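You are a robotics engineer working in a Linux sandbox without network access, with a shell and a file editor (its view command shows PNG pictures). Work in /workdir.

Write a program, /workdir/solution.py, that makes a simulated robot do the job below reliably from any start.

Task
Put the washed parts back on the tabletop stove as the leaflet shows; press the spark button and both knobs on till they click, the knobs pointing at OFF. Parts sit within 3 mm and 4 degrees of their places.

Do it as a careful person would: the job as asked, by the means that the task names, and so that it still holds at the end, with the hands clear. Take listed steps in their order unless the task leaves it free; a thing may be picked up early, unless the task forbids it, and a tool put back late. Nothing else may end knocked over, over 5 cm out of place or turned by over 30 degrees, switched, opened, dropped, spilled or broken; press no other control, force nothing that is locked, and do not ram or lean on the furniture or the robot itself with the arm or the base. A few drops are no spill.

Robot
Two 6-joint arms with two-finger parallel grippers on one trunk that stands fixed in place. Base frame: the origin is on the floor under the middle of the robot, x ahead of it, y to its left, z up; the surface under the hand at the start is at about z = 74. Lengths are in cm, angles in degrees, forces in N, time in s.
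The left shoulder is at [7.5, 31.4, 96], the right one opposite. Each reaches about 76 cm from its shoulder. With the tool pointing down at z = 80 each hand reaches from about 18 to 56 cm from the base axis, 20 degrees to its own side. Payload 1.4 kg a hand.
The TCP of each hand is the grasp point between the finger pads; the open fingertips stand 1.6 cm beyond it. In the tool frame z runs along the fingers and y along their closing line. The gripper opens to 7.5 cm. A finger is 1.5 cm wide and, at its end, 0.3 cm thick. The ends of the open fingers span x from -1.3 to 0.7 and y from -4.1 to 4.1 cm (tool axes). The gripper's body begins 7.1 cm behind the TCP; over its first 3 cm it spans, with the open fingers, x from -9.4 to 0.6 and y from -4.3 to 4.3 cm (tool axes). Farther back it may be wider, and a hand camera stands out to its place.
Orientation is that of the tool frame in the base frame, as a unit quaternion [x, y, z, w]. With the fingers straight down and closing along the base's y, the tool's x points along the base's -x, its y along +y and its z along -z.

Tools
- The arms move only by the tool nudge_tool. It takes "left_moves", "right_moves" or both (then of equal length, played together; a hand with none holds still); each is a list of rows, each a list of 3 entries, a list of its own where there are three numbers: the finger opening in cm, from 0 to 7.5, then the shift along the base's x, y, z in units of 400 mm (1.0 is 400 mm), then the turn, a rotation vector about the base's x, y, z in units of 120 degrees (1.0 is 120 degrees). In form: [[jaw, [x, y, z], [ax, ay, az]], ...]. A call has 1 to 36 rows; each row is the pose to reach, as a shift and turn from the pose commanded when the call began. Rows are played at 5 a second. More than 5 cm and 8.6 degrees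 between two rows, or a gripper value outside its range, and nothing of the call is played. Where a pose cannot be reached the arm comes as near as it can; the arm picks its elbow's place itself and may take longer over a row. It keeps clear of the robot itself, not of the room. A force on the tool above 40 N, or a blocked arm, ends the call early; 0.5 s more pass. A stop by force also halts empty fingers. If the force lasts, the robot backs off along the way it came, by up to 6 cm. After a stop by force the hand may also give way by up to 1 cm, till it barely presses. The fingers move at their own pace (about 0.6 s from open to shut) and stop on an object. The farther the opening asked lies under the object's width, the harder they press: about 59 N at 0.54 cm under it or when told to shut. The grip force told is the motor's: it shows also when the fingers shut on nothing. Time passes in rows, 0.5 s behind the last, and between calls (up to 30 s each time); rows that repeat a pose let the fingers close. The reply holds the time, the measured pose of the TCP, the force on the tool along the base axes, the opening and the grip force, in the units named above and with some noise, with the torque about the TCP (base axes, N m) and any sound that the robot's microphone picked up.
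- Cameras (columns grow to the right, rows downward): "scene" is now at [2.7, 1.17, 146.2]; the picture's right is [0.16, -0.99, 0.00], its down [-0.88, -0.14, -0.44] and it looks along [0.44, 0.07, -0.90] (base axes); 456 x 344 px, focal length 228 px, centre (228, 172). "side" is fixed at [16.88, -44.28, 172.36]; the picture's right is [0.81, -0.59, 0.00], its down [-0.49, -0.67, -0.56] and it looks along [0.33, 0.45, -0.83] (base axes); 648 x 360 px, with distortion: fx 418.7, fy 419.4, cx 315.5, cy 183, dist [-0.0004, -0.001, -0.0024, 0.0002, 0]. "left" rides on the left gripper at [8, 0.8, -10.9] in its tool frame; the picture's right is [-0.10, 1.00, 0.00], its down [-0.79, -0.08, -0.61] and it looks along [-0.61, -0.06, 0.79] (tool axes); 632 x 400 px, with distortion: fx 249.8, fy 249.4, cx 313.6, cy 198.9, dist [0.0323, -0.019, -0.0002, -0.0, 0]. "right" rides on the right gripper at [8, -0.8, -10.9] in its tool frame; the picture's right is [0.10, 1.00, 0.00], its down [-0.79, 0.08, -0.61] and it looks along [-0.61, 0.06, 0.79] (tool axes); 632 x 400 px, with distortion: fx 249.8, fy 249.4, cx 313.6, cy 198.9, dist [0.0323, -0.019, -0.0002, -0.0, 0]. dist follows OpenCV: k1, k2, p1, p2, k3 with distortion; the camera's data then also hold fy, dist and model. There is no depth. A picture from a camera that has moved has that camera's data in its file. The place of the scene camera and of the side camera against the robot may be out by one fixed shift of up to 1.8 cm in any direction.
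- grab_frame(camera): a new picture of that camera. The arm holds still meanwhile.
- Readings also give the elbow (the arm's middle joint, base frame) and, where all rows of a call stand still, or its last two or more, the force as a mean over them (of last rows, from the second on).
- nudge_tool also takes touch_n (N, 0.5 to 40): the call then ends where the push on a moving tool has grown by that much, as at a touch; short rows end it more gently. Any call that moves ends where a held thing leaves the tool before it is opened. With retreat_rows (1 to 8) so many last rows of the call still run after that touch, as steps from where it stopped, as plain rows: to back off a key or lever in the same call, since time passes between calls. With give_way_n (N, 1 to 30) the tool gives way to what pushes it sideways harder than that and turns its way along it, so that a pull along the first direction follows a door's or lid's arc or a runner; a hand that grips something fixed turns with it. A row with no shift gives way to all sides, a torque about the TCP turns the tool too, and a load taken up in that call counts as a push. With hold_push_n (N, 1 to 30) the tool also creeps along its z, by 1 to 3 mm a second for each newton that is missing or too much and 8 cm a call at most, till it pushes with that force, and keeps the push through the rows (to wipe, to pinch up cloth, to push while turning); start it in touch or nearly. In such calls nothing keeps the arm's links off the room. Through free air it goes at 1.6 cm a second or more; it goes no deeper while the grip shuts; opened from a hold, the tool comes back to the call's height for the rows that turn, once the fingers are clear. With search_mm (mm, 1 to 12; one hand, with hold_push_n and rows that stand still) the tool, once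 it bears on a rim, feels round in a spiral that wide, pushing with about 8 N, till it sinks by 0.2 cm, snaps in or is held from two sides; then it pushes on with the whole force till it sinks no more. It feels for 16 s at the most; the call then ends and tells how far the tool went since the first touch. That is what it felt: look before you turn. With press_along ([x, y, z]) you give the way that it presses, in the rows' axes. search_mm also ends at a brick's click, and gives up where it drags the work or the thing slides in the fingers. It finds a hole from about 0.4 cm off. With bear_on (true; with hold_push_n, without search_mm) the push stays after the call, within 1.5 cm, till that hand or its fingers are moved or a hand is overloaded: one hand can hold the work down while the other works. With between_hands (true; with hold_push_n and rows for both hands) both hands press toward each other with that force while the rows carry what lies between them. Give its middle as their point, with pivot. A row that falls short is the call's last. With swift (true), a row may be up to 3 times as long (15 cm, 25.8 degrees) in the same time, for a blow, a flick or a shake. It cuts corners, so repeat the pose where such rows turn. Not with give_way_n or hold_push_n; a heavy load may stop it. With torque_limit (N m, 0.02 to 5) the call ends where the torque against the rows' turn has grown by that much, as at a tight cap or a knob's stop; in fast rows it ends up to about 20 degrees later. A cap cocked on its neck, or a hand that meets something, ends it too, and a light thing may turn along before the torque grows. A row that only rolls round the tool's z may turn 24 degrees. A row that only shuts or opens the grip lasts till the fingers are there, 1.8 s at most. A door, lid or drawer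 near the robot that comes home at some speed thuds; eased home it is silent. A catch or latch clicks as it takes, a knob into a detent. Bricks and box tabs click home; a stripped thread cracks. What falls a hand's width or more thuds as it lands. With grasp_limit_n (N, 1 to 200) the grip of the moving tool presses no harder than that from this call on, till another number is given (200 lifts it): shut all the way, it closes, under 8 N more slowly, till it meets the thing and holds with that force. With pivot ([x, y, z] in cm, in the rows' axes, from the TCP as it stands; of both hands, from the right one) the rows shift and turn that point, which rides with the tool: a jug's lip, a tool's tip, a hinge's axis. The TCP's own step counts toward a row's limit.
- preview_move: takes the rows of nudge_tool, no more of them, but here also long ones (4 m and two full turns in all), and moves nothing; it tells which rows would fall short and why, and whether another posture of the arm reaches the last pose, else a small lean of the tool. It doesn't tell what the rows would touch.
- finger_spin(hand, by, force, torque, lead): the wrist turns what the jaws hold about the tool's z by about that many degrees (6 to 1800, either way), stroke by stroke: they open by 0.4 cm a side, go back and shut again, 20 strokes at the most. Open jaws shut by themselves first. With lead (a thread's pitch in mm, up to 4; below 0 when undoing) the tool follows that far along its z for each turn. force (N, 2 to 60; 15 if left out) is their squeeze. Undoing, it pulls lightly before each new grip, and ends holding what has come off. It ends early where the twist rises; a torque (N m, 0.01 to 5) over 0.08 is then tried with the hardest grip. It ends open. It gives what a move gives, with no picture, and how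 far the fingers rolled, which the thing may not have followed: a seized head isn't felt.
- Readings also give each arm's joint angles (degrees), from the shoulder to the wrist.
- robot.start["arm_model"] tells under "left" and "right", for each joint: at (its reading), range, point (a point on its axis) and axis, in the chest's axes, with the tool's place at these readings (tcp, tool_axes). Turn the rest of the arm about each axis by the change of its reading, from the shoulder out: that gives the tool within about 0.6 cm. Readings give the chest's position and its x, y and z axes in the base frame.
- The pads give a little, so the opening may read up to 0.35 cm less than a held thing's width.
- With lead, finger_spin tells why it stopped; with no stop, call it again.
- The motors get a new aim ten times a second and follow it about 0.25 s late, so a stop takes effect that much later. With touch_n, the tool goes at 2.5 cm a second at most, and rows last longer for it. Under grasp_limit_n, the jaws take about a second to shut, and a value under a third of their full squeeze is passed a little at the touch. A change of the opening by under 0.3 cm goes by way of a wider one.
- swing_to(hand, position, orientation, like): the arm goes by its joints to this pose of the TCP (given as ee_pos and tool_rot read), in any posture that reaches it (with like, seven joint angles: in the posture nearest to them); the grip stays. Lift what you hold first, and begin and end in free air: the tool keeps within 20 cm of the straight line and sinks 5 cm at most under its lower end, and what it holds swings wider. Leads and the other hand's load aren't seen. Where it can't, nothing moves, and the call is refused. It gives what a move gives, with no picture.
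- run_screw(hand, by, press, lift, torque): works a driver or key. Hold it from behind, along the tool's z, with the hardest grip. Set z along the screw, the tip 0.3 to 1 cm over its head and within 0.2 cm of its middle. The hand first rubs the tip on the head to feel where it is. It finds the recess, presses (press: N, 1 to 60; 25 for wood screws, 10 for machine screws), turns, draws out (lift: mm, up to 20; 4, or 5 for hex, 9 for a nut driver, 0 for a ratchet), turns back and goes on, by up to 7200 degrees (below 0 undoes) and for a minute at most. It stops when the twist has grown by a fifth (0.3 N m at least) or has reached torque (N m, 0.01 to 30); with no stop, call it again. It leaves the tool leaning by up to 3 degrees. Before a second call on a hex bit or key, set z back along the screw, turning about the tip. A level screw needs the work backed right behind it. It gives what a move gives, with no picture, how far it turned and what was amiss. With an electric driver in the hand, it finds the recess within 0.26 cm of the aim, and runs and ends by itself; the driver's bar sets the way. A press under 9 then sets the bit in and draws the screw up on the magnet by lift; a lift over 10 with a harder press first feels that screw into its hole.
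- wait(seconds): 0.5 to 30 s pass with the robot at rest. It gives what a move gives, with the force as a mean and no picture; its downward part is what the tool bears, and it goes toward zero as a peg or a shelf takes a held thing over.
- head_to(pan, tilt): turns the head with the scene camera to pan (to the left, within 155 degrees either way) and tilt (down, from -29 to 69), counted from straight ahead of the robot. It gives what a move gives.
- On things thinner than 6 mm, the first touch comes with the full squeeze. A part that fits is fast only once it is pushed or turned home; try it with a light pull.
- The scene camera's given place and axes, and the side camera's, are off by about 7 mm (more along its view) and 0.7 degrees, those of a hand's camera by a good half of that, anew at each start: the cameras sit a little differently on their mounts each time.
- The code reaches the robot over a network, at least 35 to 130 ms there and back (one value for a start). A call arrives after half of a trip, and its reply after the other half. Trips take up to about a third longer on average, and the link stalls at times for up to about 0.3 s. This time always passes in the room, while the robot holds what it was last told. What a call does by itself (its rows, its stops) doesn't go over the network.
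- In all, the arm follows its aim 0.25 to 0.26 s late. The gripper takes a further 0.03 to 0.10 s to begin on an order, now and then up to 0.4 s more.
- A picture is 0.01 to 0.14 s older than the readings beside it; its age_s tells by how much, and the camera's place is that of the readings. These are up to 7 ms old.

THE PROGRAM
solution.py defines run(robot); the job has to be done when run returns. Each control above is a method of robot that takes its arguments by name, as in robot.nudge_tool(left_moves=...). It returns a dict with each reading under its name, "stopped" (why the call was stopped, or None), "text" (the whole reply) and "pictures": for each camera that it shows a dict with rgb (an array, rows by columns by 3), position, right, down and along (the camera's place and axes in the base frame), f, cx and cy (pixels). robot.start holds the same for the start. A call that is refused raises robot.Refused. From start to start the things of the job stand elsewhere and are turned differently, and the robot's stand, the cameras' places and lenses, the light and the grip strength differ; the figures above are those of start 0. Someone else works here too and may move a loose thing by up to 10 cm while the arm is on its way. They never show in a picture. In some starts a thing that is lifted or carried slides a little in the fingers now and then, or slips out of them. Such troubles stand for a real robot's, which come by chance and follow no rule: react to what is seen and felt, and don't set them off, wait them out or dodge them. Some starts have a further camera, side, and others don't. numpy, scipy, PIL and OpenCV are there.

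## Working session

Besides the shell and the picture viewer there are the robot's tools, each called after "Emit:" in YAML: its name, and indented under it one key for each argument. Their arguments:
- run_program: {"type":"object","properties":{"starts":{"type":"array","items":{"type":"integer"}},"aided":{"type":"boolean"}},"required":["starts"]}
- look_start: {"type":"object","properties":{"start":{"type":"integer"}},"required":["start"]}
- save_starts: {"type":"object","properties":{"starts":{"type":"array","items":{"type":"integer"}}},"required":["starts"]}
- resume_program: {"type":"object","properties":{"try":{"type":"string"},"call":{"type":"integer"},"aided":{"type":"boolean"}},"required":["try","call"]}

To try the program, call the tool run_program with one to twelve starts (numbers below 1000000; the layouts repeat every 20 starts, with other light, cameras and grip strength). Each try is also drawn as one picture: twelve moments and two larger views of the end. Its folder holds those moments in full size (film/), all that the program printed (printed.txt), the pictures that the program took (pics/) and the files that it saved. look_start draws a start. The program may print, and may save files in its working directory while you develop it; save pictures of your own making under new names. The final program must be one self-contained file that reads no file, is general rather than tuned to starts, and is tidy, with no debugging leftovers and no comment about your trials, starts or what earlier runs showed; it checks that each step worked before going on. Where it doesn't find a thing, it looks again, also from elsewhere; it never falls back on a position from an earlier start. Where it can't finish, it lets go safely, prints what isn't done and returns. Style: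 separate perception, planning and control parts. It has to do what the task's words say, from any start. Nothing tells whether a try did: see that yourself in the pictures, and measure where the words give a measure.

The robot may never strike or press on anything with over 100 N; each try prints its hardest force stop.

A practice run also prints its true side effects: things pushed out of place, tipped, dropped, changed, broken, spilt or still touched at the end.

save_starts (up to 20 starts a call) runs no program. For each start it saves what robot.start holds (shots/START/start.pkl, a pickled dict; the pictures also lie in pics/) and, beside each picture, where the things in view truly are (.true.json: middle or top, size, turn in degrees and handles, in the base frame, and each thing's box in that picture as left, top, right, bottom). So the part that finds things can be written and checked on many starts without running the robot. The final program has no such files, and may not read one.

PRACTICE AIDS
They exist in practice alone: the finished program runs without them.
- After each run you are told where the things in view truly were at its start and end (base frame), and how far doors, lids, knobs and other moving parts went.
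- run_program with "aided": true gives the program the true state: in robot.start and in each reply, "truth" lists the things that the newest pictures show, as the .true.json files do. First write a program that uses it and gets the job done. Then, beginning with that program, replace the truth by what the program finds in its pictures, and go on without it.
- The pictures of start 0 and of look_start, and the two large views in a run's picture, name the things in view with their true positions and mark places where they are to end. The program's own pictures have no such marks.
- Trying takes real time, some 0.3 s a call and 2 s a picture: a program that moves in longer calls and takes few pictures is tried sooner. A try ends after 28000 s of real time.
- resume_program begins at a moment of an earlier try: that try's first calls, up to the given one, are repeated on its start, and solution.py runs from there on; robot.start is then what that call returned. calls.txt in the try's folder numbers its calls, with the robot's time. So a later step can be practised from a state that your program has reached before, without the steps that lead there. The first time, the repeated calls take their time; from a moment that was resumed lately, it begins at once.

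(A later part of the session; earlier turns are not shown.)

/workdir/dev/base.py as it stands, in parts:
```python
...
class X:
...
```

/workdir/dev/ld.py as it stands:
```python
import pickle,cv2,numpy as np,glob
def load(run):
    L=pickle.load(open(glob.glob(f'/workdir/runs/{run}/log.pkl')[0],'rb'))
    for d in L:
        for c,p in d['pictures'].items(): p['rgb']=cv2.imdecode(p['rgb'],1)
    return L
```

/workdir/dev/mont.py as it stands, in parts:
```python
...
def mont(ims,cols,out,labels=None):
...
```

View /workdir/v/a.png

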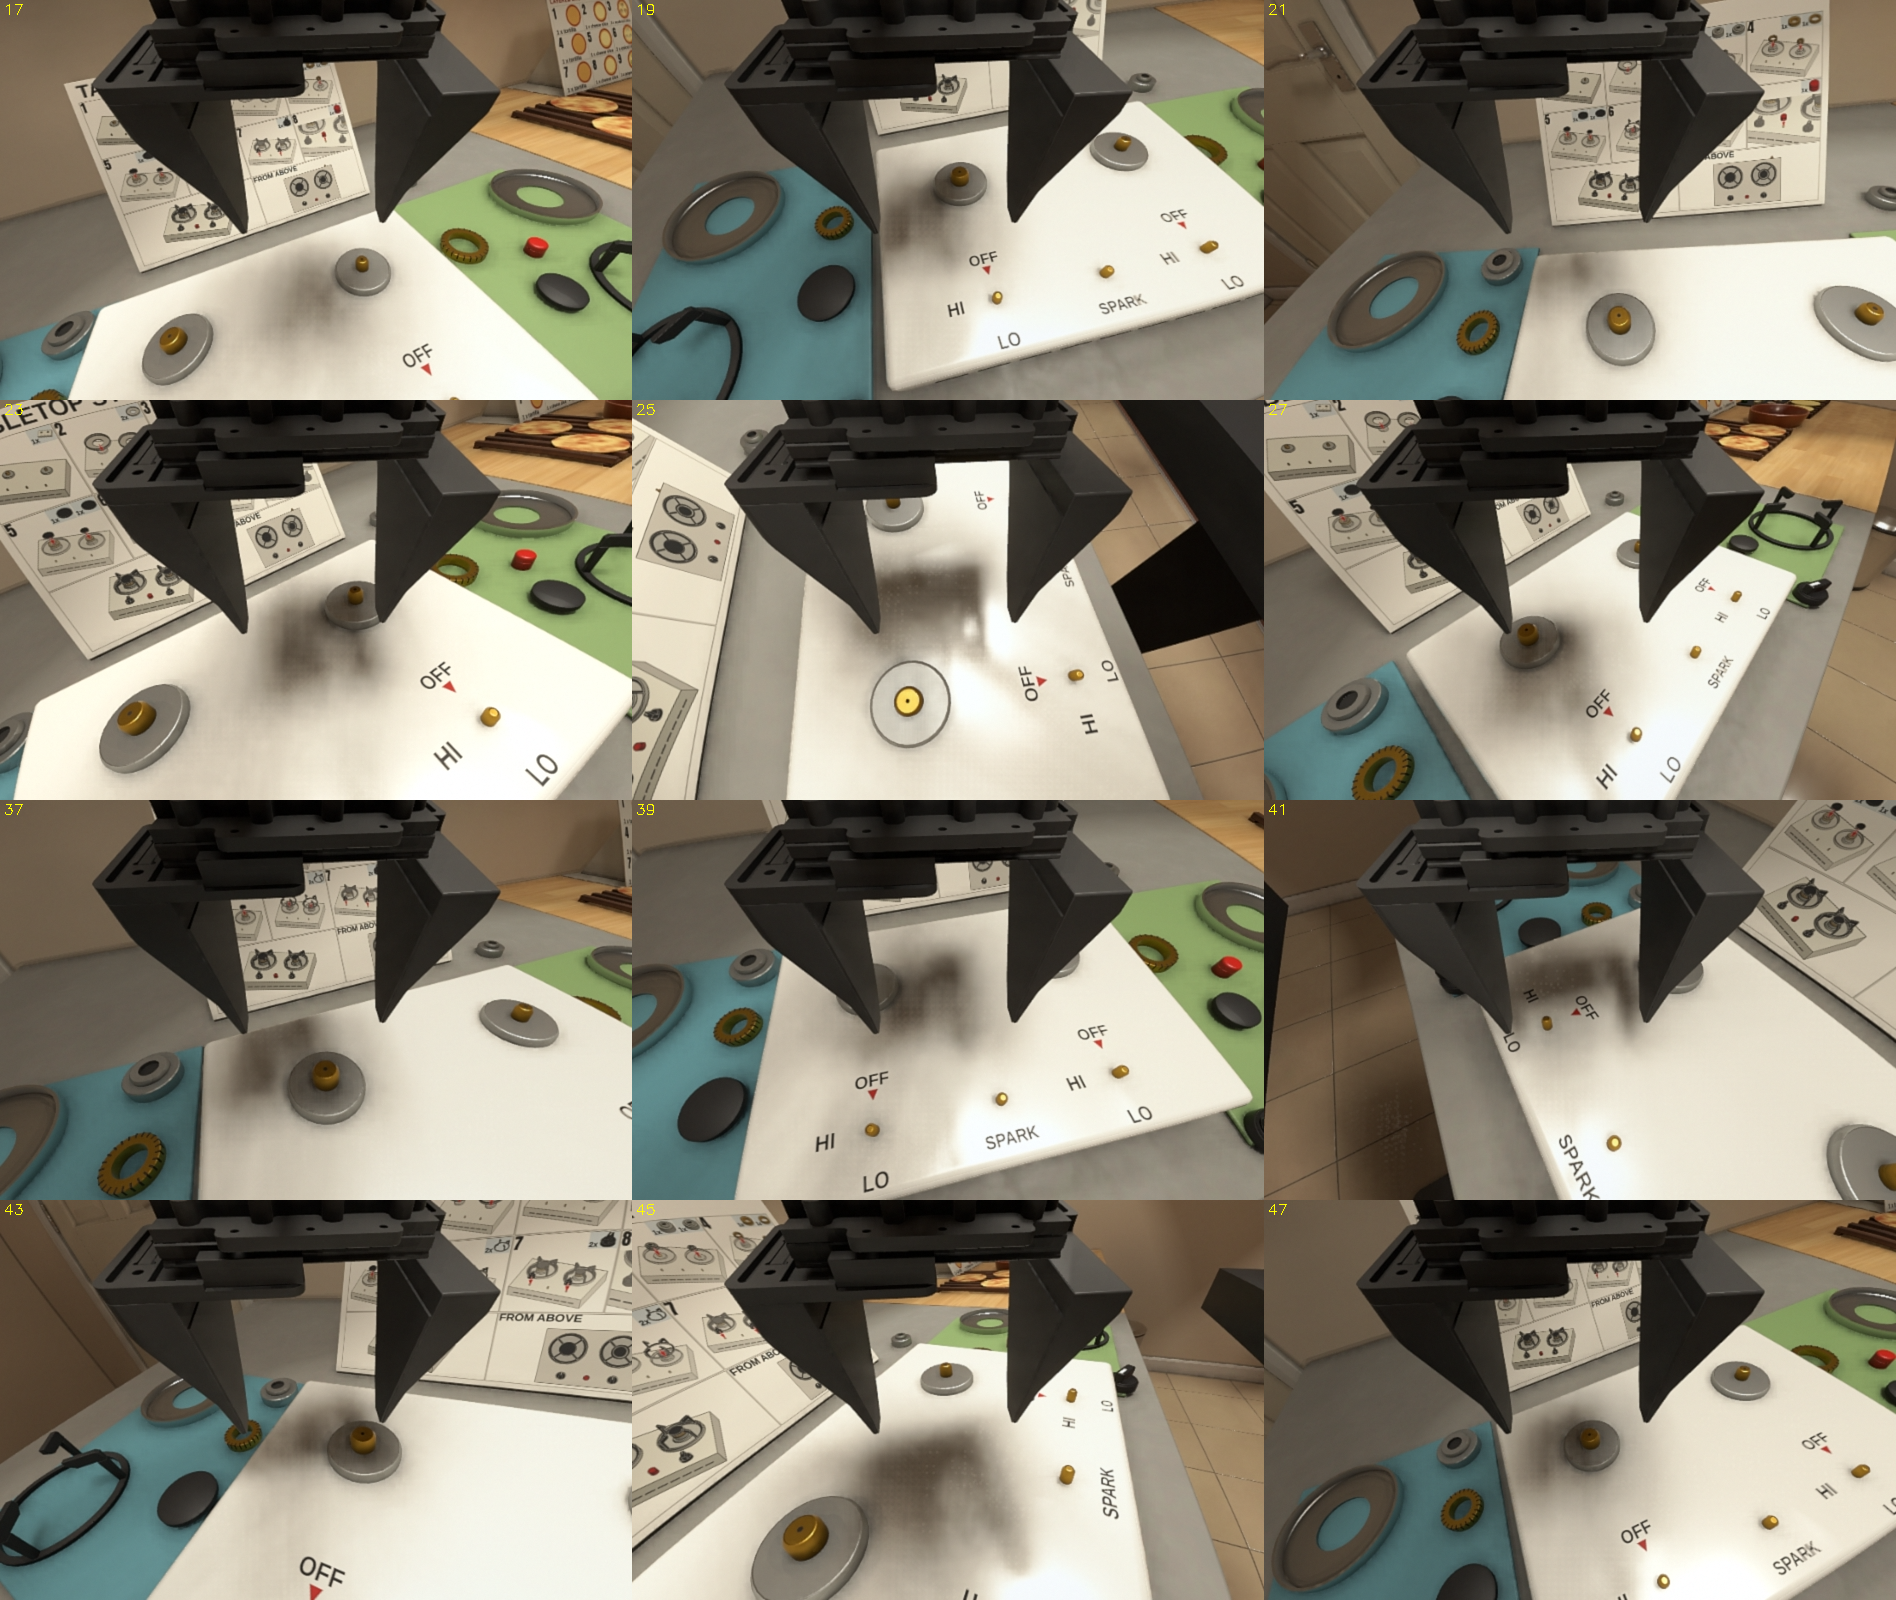

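View /workdir/v/b.png

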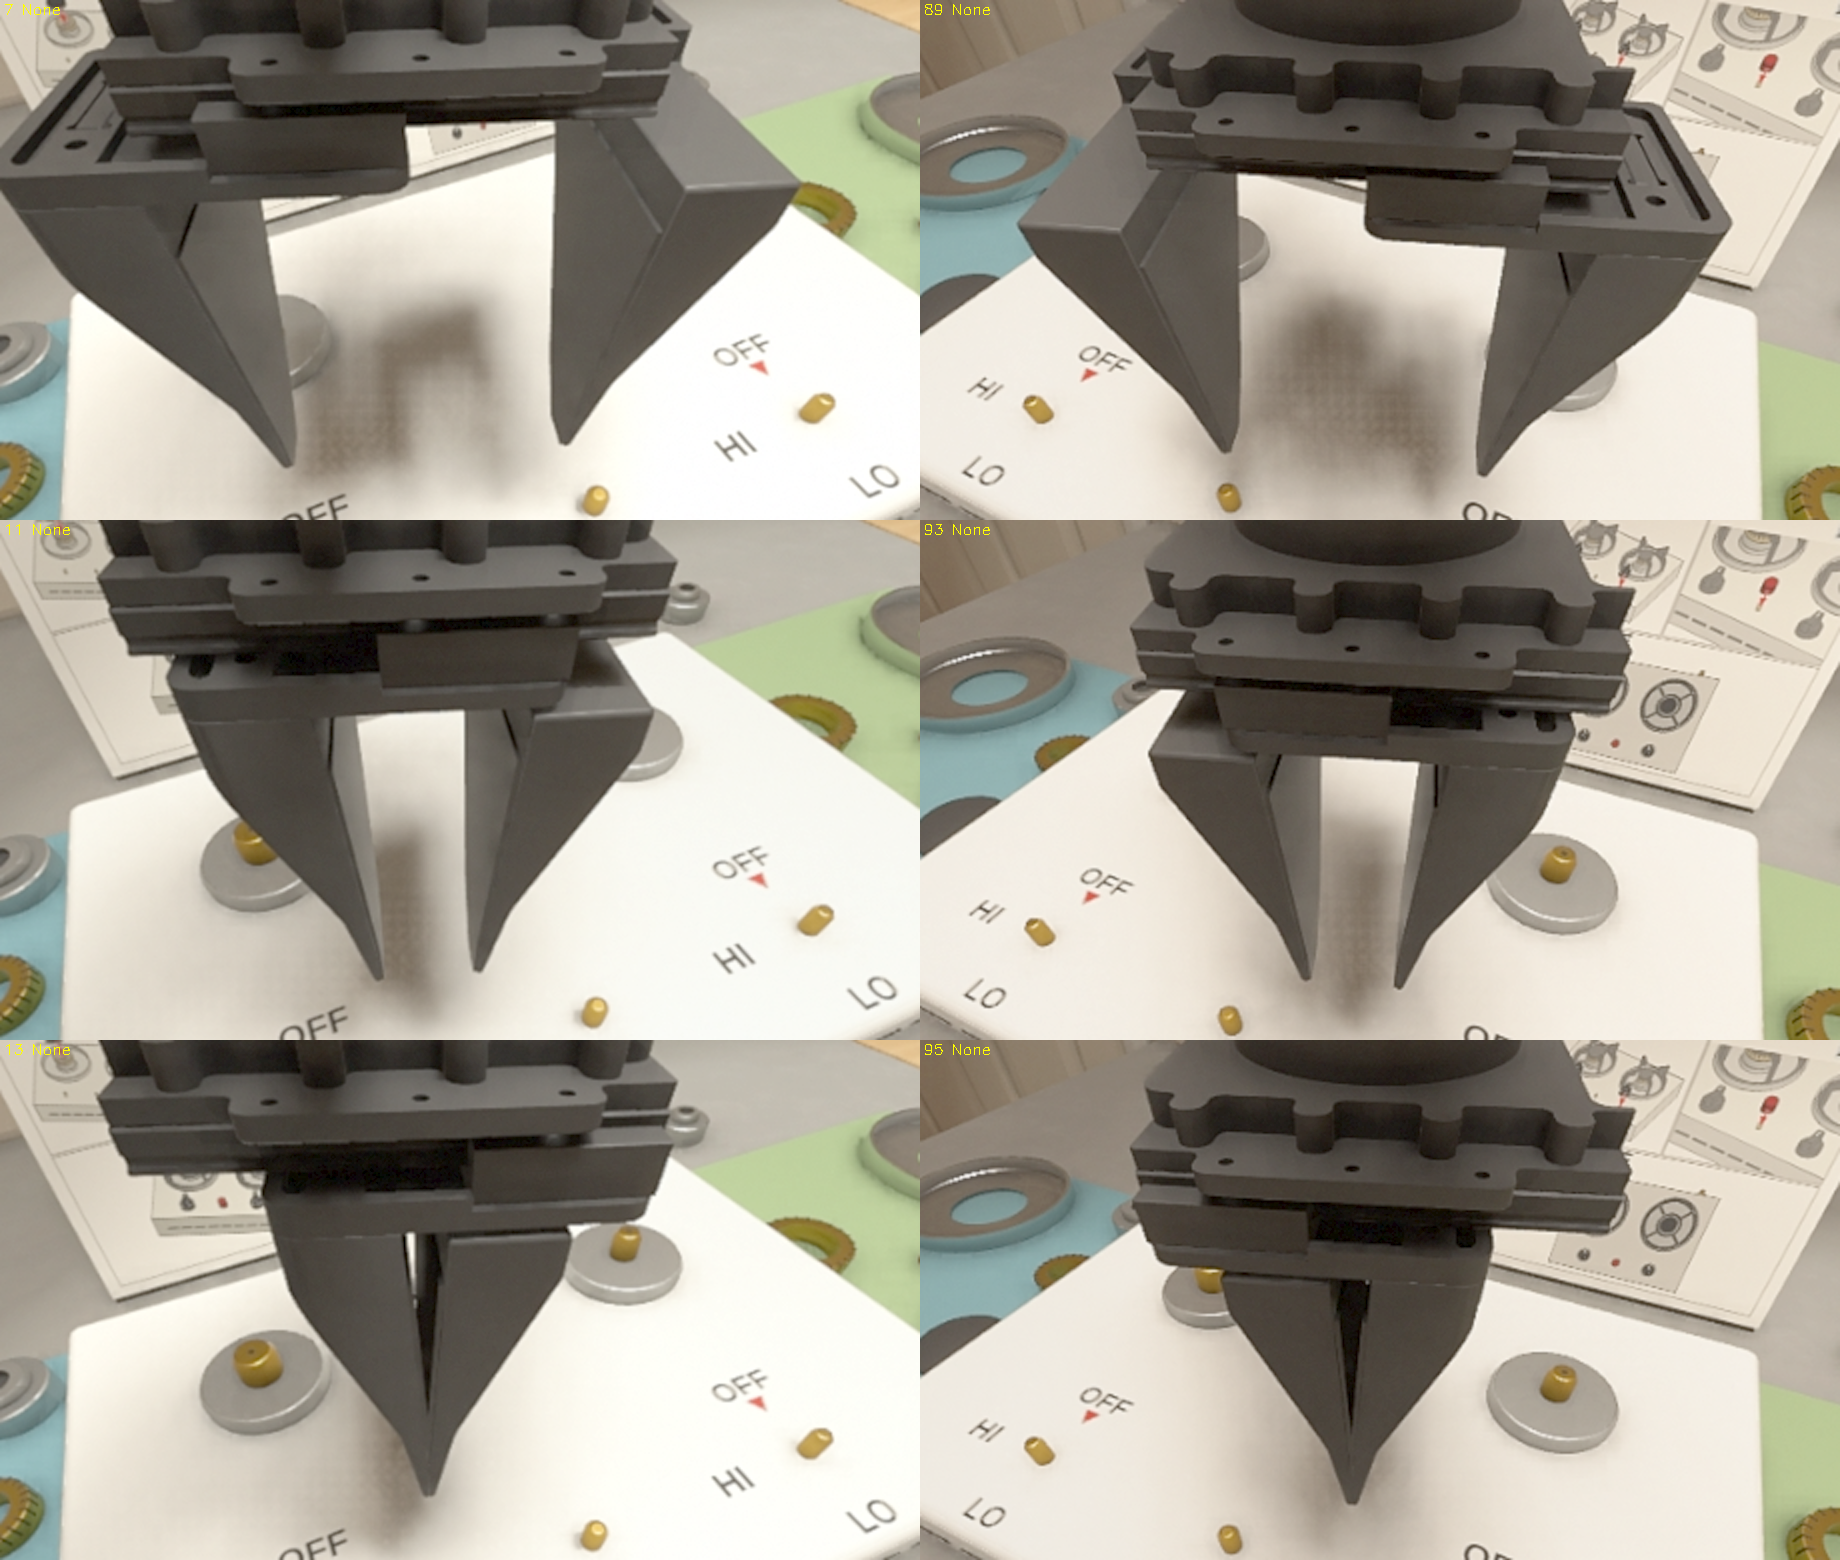

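```bash
cd /workdir; cat > dev/ba0.py <<'E'
import sys; sys.path.insert(0,'dev')
from ld import *; from mont import mont
from scipy.optimize import least_squares
from scipy.spatial.transform import Rotation as Rot
np.set_printoptions(precision=2,suppress=True,linewidth=150)
L=load('003_start2')
obs={19:((632,0),dict(jL=(959,172),jR=(1124,141),tL=(987,270),tR=(1183,225),hL=(956,309),lL=(1009,341),oL=(983,259),sp=(1122,304),hR=(1170,259),oR=(1174,217),lR=(1232,282),cFL=(885,389),cBL=(877,150),cBR=(1143,101))),
 39:((632,800),dict(tL=(873,1094),tR=(1100,1044),hL=(825,1142),lL=(875,1182),oL=(871,1080),sp=(1012,1137),hR=(1076,1083),oR=(1092,1033),lR=(1139,1115),cFR=(1255,1102))),
 47:((1264,1200),dict(jL=(1588,1436),jR=(1744,1371),tL=(1644,1545),tR=(1828,1450),oL=(1635,1533),oR=(1815,1441),hR=(1826,1491),sp=(1795,1559),cBL=(1493,1422))),
 23:((0,400),dict(jL=(131,715),jR=(356,590),tR=(450,688),oR=(436,677),hR=(447,756),lR=(542,769),cBL=(36,700))),
 27:((1264,400),dict(jL=(1527,629),tL=(1609,712),oL=(1599,704),hL=(1606,774),lL=(1670,769),sp=(1720,672),tR=(1712,589),oR=(1702,585),hR=(1721,617),lR=(1763,613),cBL=(1406,653),cFR=(1797,572),cBR=(1629,511)))}
def pts(g):
    x0,z0,xt,xo,xh,yh,xl,xs,Y=g
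    P=dict(sp=(xs,0,0),cFL=(-13,19,0),cFR=(-13,-19,0),cBL=(13,19,0),cBR=(13,-19,0))
    for s,y in(('L',Y),('R',-Y)):
        P.update({'j'+s:(x0,y,z0),'t'+s:(xt,y,0),'o'+s:(xo,y,0),'h'+s:(xh,y+yh,0),'l'+s:(xl,y,0)})
    return P
def cam(k,x):
    p=L[k]['pictures']['left']; R=np.c_[p['right'],p['down'],p['along']]
    return Rot.from_rotvec(x[:3]).as_matrix()@R,p['position']+x[3:]-[45,3,80],p
def proj(R,t,p,P):
    c=(np.array(P,float)-t)@R; x=c[...,:2]/c[...,2:]; r2=(x**2).sum(-1,keepdims=True)
    return x*(1+p['dist'][0]*r2+p['dist'][1]*r2**2)*[p['f'],p['fy']]+[p['cx'],p['cy']]
def res(x):
    P=pts(x[:9]);r=[]
    for i,(k,(o,d)) in enumerate(obs.items()):
        R,t,p=cam(k,x[9+6*i:15+6*i])
        for n,uv in d.items():
            r+=list((proj(R,t,p,P[n])-[631-(uv[0]-o[0]),399-(uv[1]-o[1])])*(.4 if n[0]=='c' else 1))
    return np.array(r)
s=least_squares(res,np.r_[5,2.7,-5,-4,-8,3,-11,-11,10,np.zeros(30)])
print(s.x[:9],np.std(s.fun)); X=s.x[9:].reshape(-1,6); print(np.c_[np.degrees(X[:,:3]),X[:,3:]])
ims=[]
for i,k in enumerate(obs):
    R,t,p=cam(k,X[i]); xs,ys=np.meshgrid(np.arange(15,-15,-.05),np.arange(21,-21,-.05),indexing='ij')
    uv=proj(R,t,p,np.stack([xs,ys,0*xs],-1)).astype('f4')
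    ims.append(cv2.remap(p['rgb'][...,::-1].copy(),uv[...,0],uv[...,1],cv2.INTER_CUBIC))
mont(ims[:4],2,'v/a.png')
E
python3 dev/ba0.py
```

```text
[  4.14   2.    -6.26  -5.17  -8.83   3.43 -11.91 -11.38   9.68] 0.591682730311719
[[ 4.26  1.74  1.47  0.37 -0.24 -0.51]
 [ 4.35  2.2   0.96  0.97 -0.19 -0.55]
 [ 4.63  1.71  1.55  0.27 -0.49 -0.21]
 [ 5.32  1.35  1.76  0.48 -0.4  -0.4 ]
 [ 4.73  2.35  1.78  0.2  -0.11 -0.06]]
```

View /workdir/v/a.png

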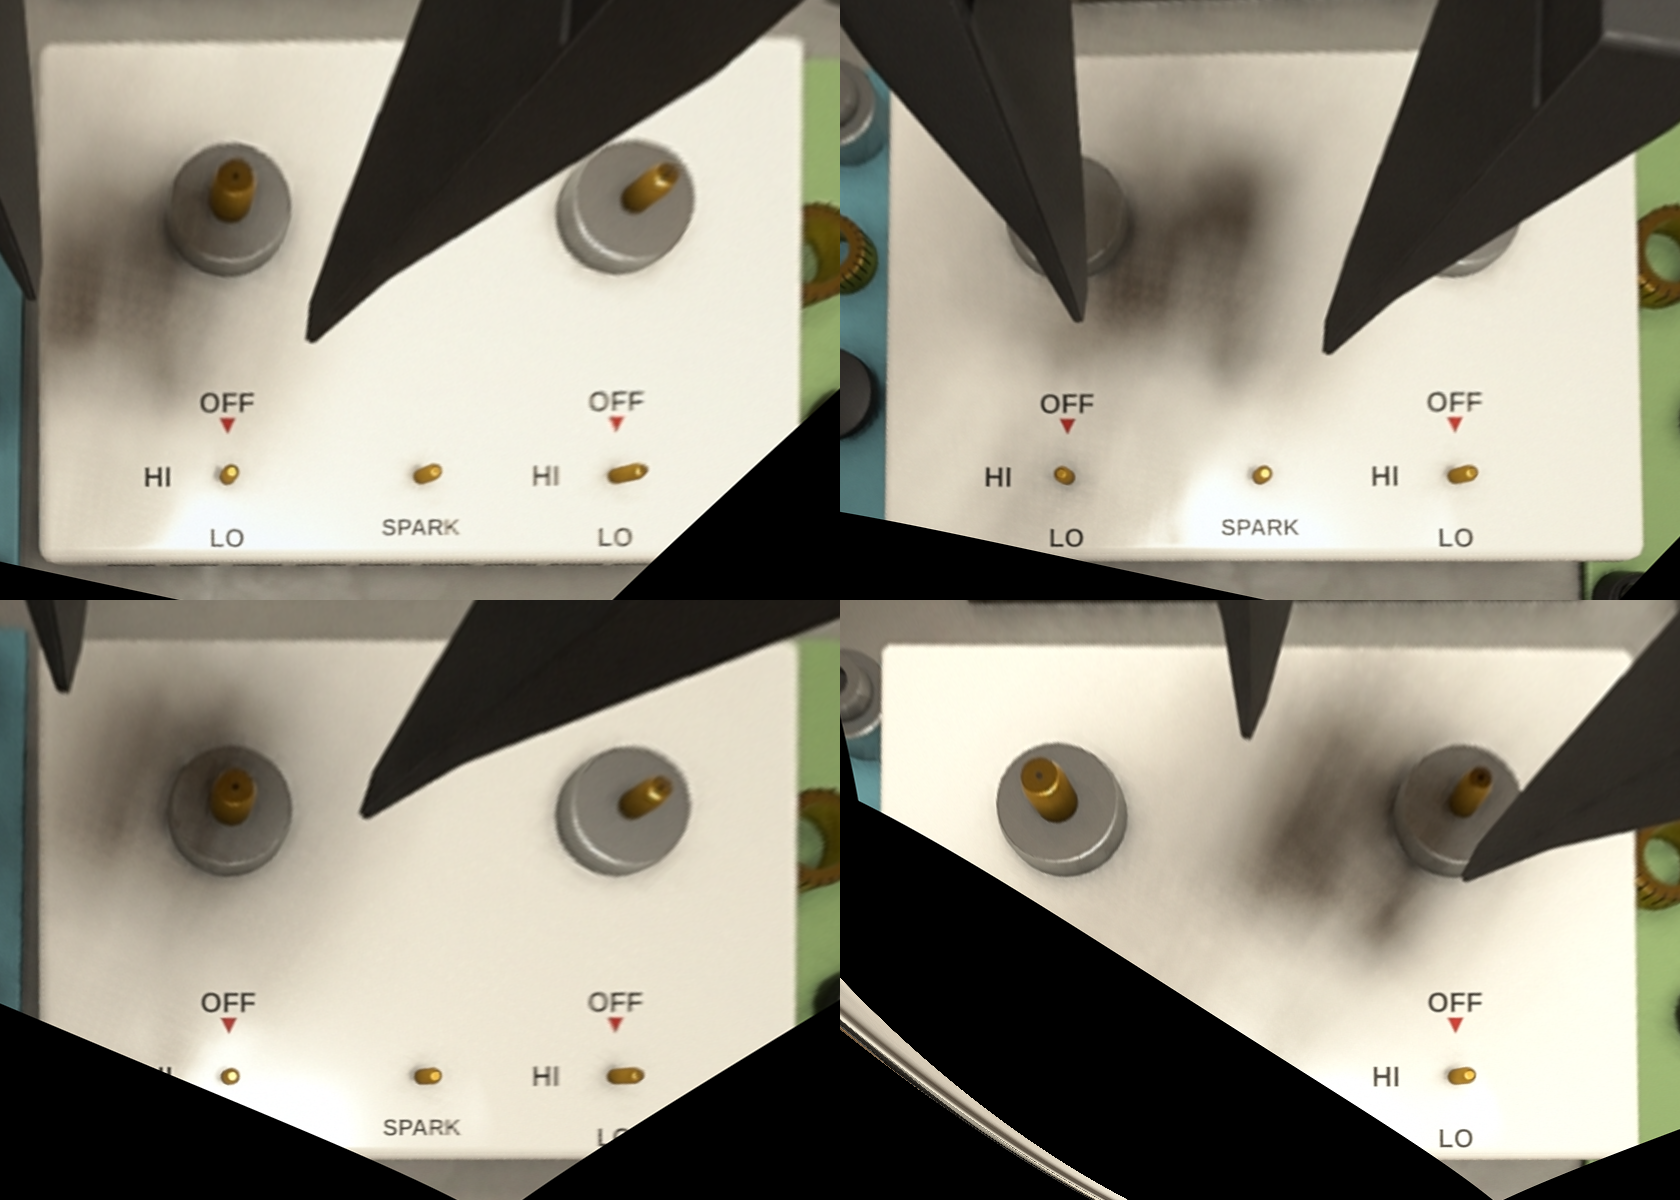

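```bash
cd /workdir; cat > dev/f0.py <<'E'
import sys; sys.path.insert(0,'dev')
from ld import *; from mont import mont
L=load('003_start2')
ims=[]
for k,c,x0 in ((7,'left',190),(11,'left',190),(89,'right',190),(93,'right',190)):
    im=L[k]['pictures'][c]['rgb'][::-1,::-1,::-1][150:250,x0:x0+225]
    ims.append(cv2.resize((255*(im/255)**.5).astype('u1'),None,fx=8,fy=8,interpolation=cv2.INTER_CUBIC))
mont(ims[:2],1,'v/a.png')
from scipy.optimize import least_squares
from scipy.spatial.transform import Rotation as Rot
np.set_printoptions(precision=2,suppress=True,linewidth=150)
def camT(k,c):
    p=L[k]['pictures'][c]; d=L[k-1]; R=Rot.from_quat(d[c+'_tool_rot']).as_matrix()
    return R.T@np.c_[p['right'],p['down'],p['along']],R.T@(p['position']-d[c+'_ee_pos']),p,d[c+'_grip_width']
def proj(R,t,p,P):
    c=(np.array(P,float)-t)@R; x=c[...,:2]/c[...,2:]; r2=(x**2).sum(-1,keepdims=True)
    return x*(1+p['dist'][0]*r2+p['dist'][1]*r2**2)*[p['f'],p['fy']]+[p['cx'],p['cy']]
print(camT(7,'left')[:2],camT(89,'right')[:2])
V={'left':(7,11,0,{'A tip of':(1,(287,467),(377,460)),'A tip if':(1,(293,465),(383,459)),'A k1':(1,(235,412),(345,401)),'A k2':(1,(80,290),(213,273)),'A top':(1,(20,208),(183,204)),'A plate':(1,(0,180),(168,160)),'A plate in':(1,(408,188),(563,180)),'A slid':(1,(192,107),(378,115)),'A notch':(1,(176,257),(331,246)),
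 'B tip of':(-1,(567,444),(482,451)),'B tip if':(-1,(560,443),(475,451)),'B k1':(-1,(612,385),(508,391)),'B k2':(-1,(771,235),(637,238)),'B top':(-1,(799,186),(652,193)),'B top in':(-1,(686,191),(535,193)),'B notch':(-1,(661,232),(517,236))}),
 'right':(89,93,920,{'A tip of':(-1,(1486,475),(1402,469)),'A k1':(-1,(1533,413),(1430,411)),'A k2':(-1,(1664,320),(1540,305)),'A top':(-1,(1714,259),(1566,251)),'A plate':(-1,(1731,222),(1575,212)),
 'B tip of':(1,(1224,452),(1306,459)),'B k1':(1,(1181,395),(1280,400)),'B k2':(1,(1036,265),(1158,263)),'B top':(1,(1019,228),(1148,232)),'B top in':(1,(1119,233),(1254,240))})}
for c,(k0,k1,ox,D) in V.items():
    for n,(sg,a,b) in D.items():
        def res(P):
            r=[]
            for k,uv in((k0,a),(k1,b)):
                R,t,p,w=camT(k,c)
                r+=list(proj(R,t,p,[P[0],sg*(P[1]+w/2),P[2]])-[631-((uv[0]-ox+.5)/2-.5+100),399-((uv[1]+.5)/2-.5)])
            return r
        s=least_squares(res,[0,0,0]);print(c,n,s.x,np.abs(s.fun).max().round(1))
E
python3 dev/f0.py
```

```text
(array([[-0.1 , -0.79, -0.61],
       [ 1.  , -0.08, -0.06],
       [ 0.  , -0.61,  0.79]]), array([  8.05,   0.79, -11.08])) (array([[ 0.1 , -0.79, -0.61],
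       [ 1.  ,  0.08,  0.06],
       [ 0.  , -0.61,  0.79]]), array([  8.09,  -0.71, -10.83]))
left A tip of [0.65 0.44 1.02] 0.3
left A tip if [0.63 0.27 1.  ] 0.6
left A k1 [ 0.84  0.92 -1.92] 0.4
left A k2 [-0.24  3.07 -4.78] 2.1
left A top [ 0.2   2.84 -6.61] 1.4
left A plate [ 0.02  2.9  -7.11] 2.7
left A plate in [ 0.56 -3.25 -6.88] 0.5
left A slid [ 0.55 -0.4  -8.06] 4.3
left A notch [ 0.82  0.56 -6.06] 0.3
left B tip of [0.5  0.08 1.27] 0.1
left B tip if [ 0.47 -0.12  1.26] 0.4
left B k1 [ 0.86  0.41 -1.87] 0.3
left B k2 [ 0.57  2.38 -5.65] 1.1
left B top [ 0.69  2.27 -6.62] 0.1
left B top in [ 0.67  0.32 -6.68] 1.3
left B notch [ 0.83  0.08 -6.03] 0.9
right A tip of [0.2  0.22 2.65] 0.2
right A k1 [ 0.31  0.7  -0.65] 1.5
right A k2 [-0.38  2.68 -3.53] 1.8
right A top [ 0.04  2.58 -5.28] 0.1
right A plate [-0.08  2.53 -5.95] 0.4
right B tip of [0.63 0.16 1.84] 0.0
right B k1 [ 0.88  0.52 -1.2 ] 0.7
right B k2 [ 0.43  2.61 -4.63] 2.5
right B top [ 0.41  2.56 -5.37] 1.0
right B top in [ 0.62  0.51 -5.52] 0.3
```

View /workdir/v/a.png

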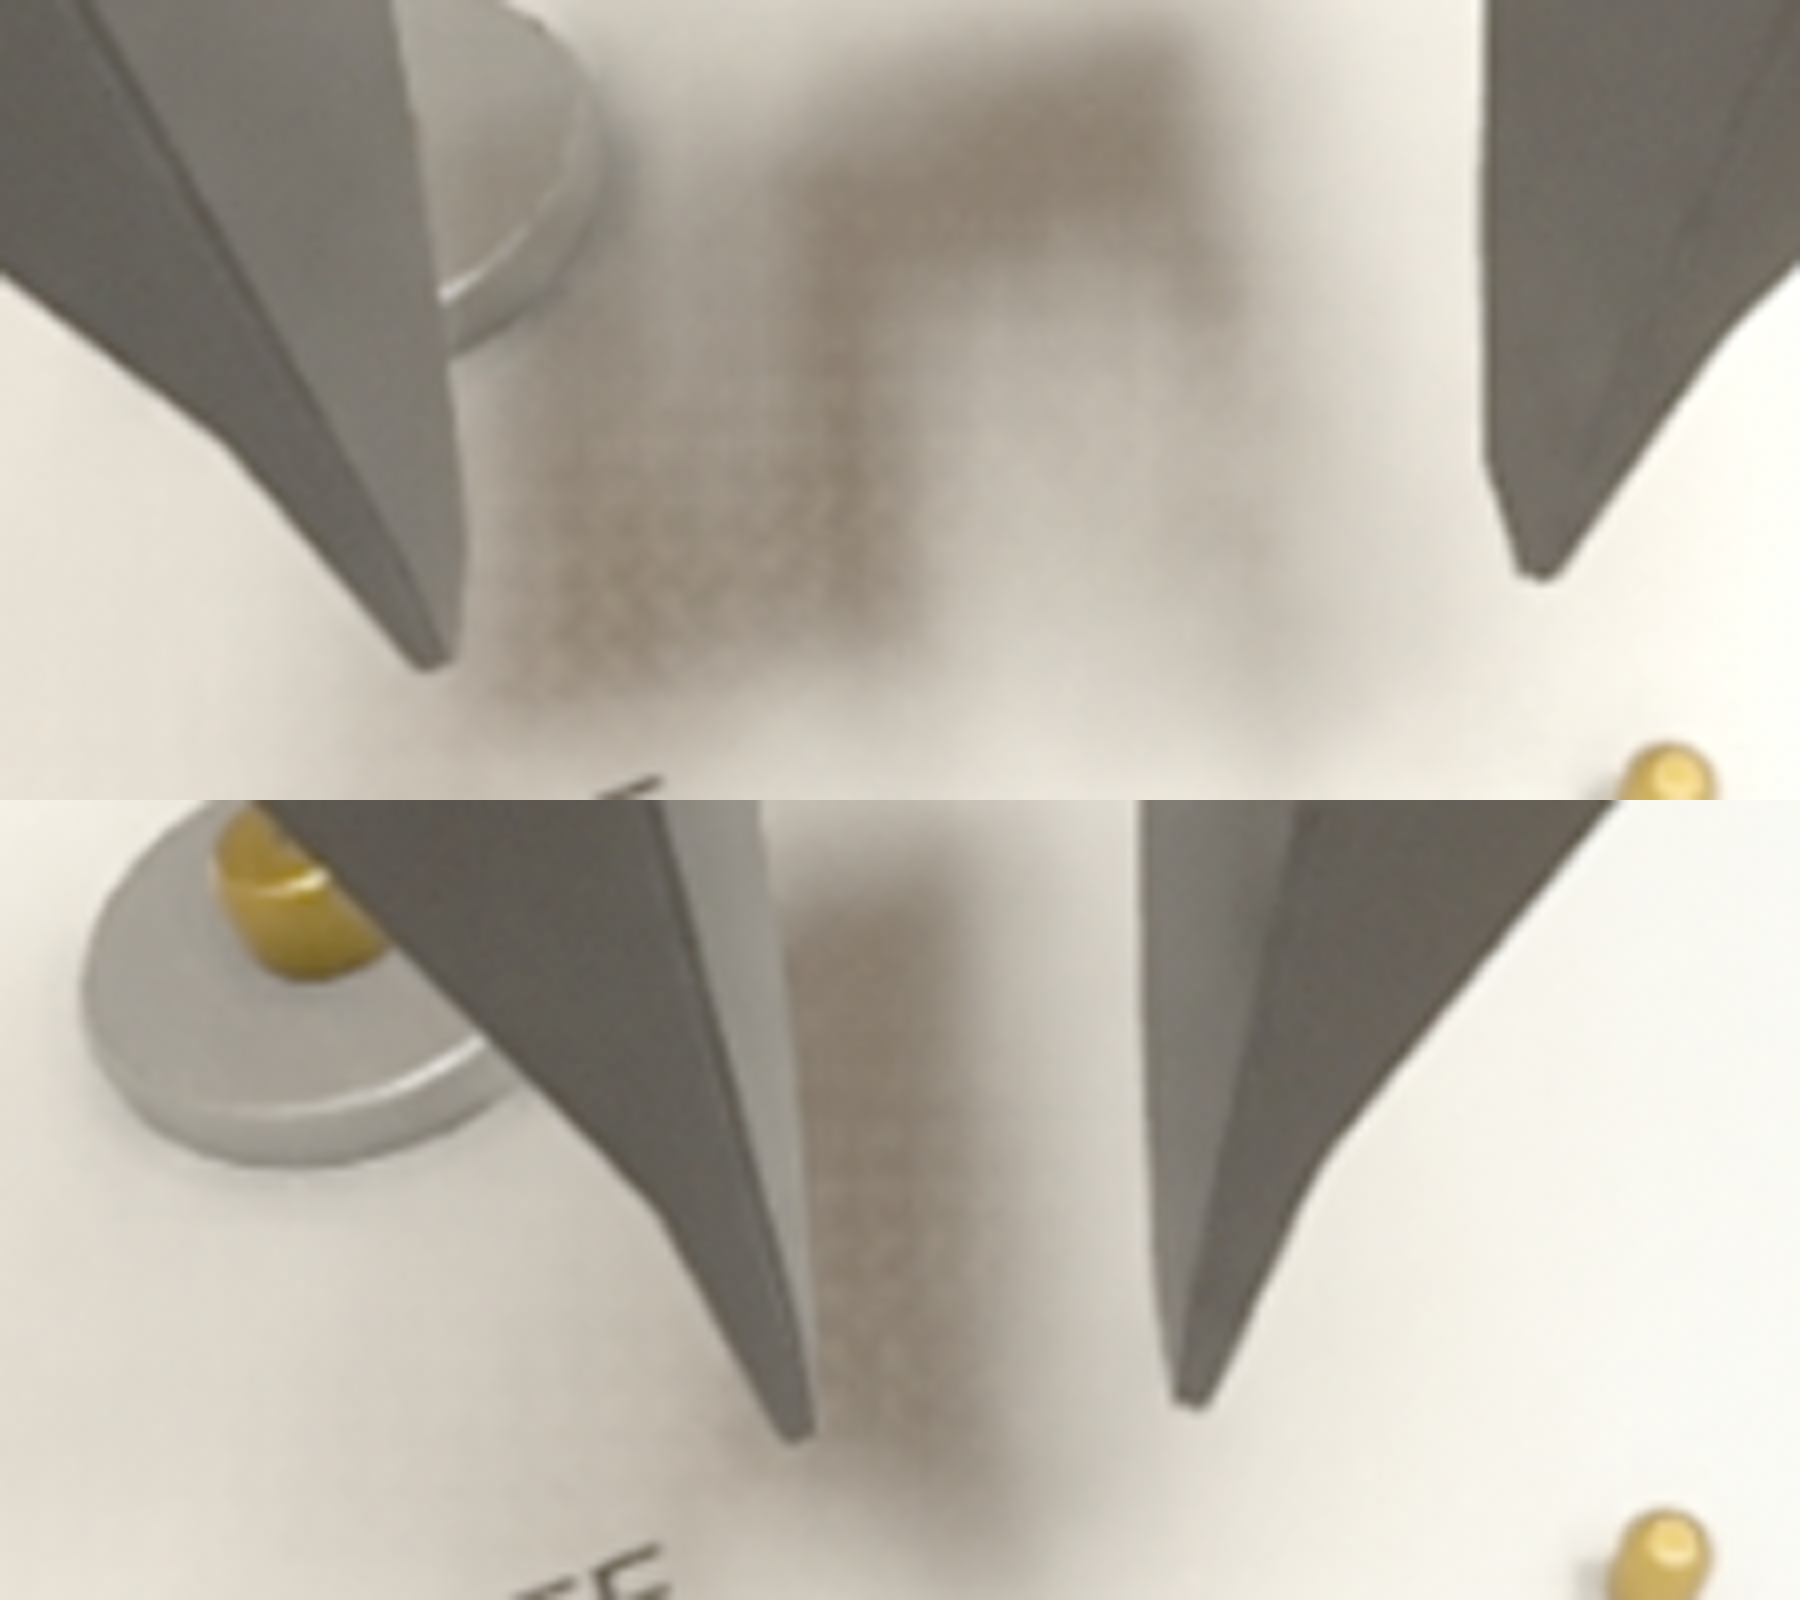

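```bash
cd /workdir; cat > dev/t1.py <<'E'
import sys; sys.path.insert(0,'dev')
from ld import *
from scipy.spatial.transform import Rotation as Rot
np.set_printoptions(precision=3,suppress=True,linewidth=150)
for run in ('002_start0','003_start2','003_start7'):
  L=load(run)
  for c in('left','right'):
    X=[]
    for k,d in enumerate(L):
        if c in d['pictures'] and k:
            p=d['pictures'][c]; e=L[k-1]
            if c+'_ee_pos' not in e: continue
            R=Rot.from_quat(e[c+'_tool_rot']).as_matrix()
            X.append(np.r_[R.T@(p['position']-e[c+'_ee_pos']),Rot.from_matrix(R.T@np.c_[p['right'],p['down'],p['along']]).as_rotvec(degrees=True)])
    X=np.array(X);print(run,c,X.mean(0),X.std(0))
for i in range(20):
    s=pickle.load(open(f'shots/{i}/start.pkl','rb'));o=[]
    for c in('left','right'):
        p=s['pictures'][c];R=Rot.from_quat(s[c+'_tool_rot']).as_matrix()
        o+=list(np.r_[R.T@(p['position']-s[c+'_ee_pos']),Rot.from_matrix(R.T@np.c_[p['right'],p['down'],p['along']]).as_rotvec(degrees=True)])
    print(i,np.array(o).round(2))
L=load('003_start2')
for k in range(26,38):
    d=L[k]
    if 'left_ee_pos' in d: print(k,d['kw']['dp'],d['left_ee_pos'],d['left_wrist_force'],d['left_torque'],d['t'])
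E
python3 dev/t1.py
```

```text
002_start0 left [  7.96    0.829 -11.036 -28.457 -31.364  91.747] [0.055 0.028 0.035 0.076 0.078 0.056]
002_start0 right [  8.109  -0.698 -10.822 -30.486 -27.606  81.107] [0.117 0.026 0.046 0.176 0.177 0.062]
003_start2 left [  8.029   0.784 -11.061 -28.431 -31.443  91.791] [0.026 0.029 0.022 0.059 0.071 0.059]
003_start2 right [  8.086  -0.762 -10.837 -30.522 -27.767  81.135] [0.054 0.05  0.027 0.052 0.069 0.057]
003_start7 left [  7.995   0.753 -11.093 -28.453 -31.354  91.774] [0.044 0.033 0.019 0.049 0.062 0.046]
003_start7 right [  8.114  -0.826 -10.81  -30.593 -27.728  81.105] [0.042 0.058 0.032 0.049 0.061 0.052]
0 [  8.02   0.82 -11.06 -28.5  -31.35  91.74   8.01  -0.72 -10.82 -30.6  -27.68  80.99]
1 [  8.05   0.79 -11.06 -28.48 -31.39  91.71   8.06  -0.86 -10.81 -30.62 -27.73  81.06]
2 [  8.05   0.8  -11.03 -28.47 -31.43  91.8    8.08  -0.75 -10.81 -30.43 -27.8   81.08]
3 [  7.98   0.81 -11.07 -28.46 -31.3   91.76   7.94  -0.7  -10.8  -30.63 -27.64  81.16]
4 [  8.02   0.75 -11.05 -28.53 -31.37  91.9    7.95  -0.82 -10.85 -30.55 -27.71  81.13]
5 [  8.04   0.76 -11.07 -28.42 -31.24  91.78   8.04  -0.84 -10.83 -30.46 -27.7   81.03]
6 [  8.01   0.83 -11.04 -28.42 -31.54  91.73   8.08  -0.71 -10.82 -30.64 -27.83  81.04]
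7 [  8.04   0.74 -11.05 -28.46 -31.32  91.78   8.06  -0.89 -10.78 -30.5  -27.7   81.14]
8 [  8.04   0.73 -11.1  -28.49 -31.43  91.75   8.    -0.94 -10.79 -30.7  -27.72  81.01]
9 [  8.02   0.74 -11.04 -28.54 -31.49  91.81   7.97  -0.86 -10.81 -30.57 -27.83  81.05]
10 [  8.03   0.7  -11.07 -28.44 -31.34  91.7    7.99  -0.91 -10.78 -30.56 -27.74  81.11]
11 [  7.99   0.77 -11.11 -28.4  -31.36  91.8    7.93  -0.86 -10.78 -30.57 -27.71  81.02]
12 [  8.05   0.81 -11.08 -28.46 -31.25  91.77   8.11  -0.77 -10.79 -30.63 -27.67  81.09]
13 [  8.05   0.81 -11.1  -28.41 -31.4   91.87   8.18  -0.75 -10.73 -30.59 -27.74  81.09]
14 [  8.04   0.73 -11.07 -28.43 -31.39  91.59   7.94  -0.83 -10.8  -30.49 -27.68  80.96]
15 [  8.01   0.81 -11.05 -28.44 -31.45  91.62   7.99  -0.67 -10.83 -30.49 -27.85  81.  ]
16 [  7.99   0.75 -11.02 -28.45 -31.36  91.83   7.93  -0.79 -10.83 -30.53 -27.64  81.11]
17 [  7.97   0.76 -11.09 -28.47 -31.4   91.65   7.93  -0.81 -10.82 -30.61 -27.74  81.03]
18 [  8.     0.74 -11.12 -28.55 -31.28  91.88   7.94  -0.88 -10.78 -30.68 -27.73  81.09]
19 [  7.96   0.79 -11.04 -28.42 -31.4   91.7    7.97  -0.73 -10.82 -30.52 -27.77  81.04]
26 [-3.979  4.184  3.688] [41.2, 11.86, 92.37] [1.7, -0.5, 0.3] [-0.03, -0.02, -0.01] 25.1
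28 [0.  0.5 0. ] [41.2, 12.31, 92.41] [1.1, -1.1, 0.6] [0.02, 0.01, 0.06] 25.9
30 [ 0. -1.  0.] [41.28, 11.33, 92.42] [-1.6, 1.3, -0.4] [0.01, -0.02, 0.0] 26.7
32 [ 0.  0. -1.] [41.36, 11.29, 91.56] [-0.4, 0.2, 0.0] [0.0, 0.02, -0.01] 27.6
34 [0. 0. 1.] [41.35, 11.34, 92.36] [0.0, 0.9, 0.4] [0.01, 0.0, 0.02] 28.4
36 [ 6.912  1.417 -2.393] [48.13, 12.69, 90.07] [-2.0, -0.1, 0.7] [0.0, -0.02, -0.02] 29.8
```

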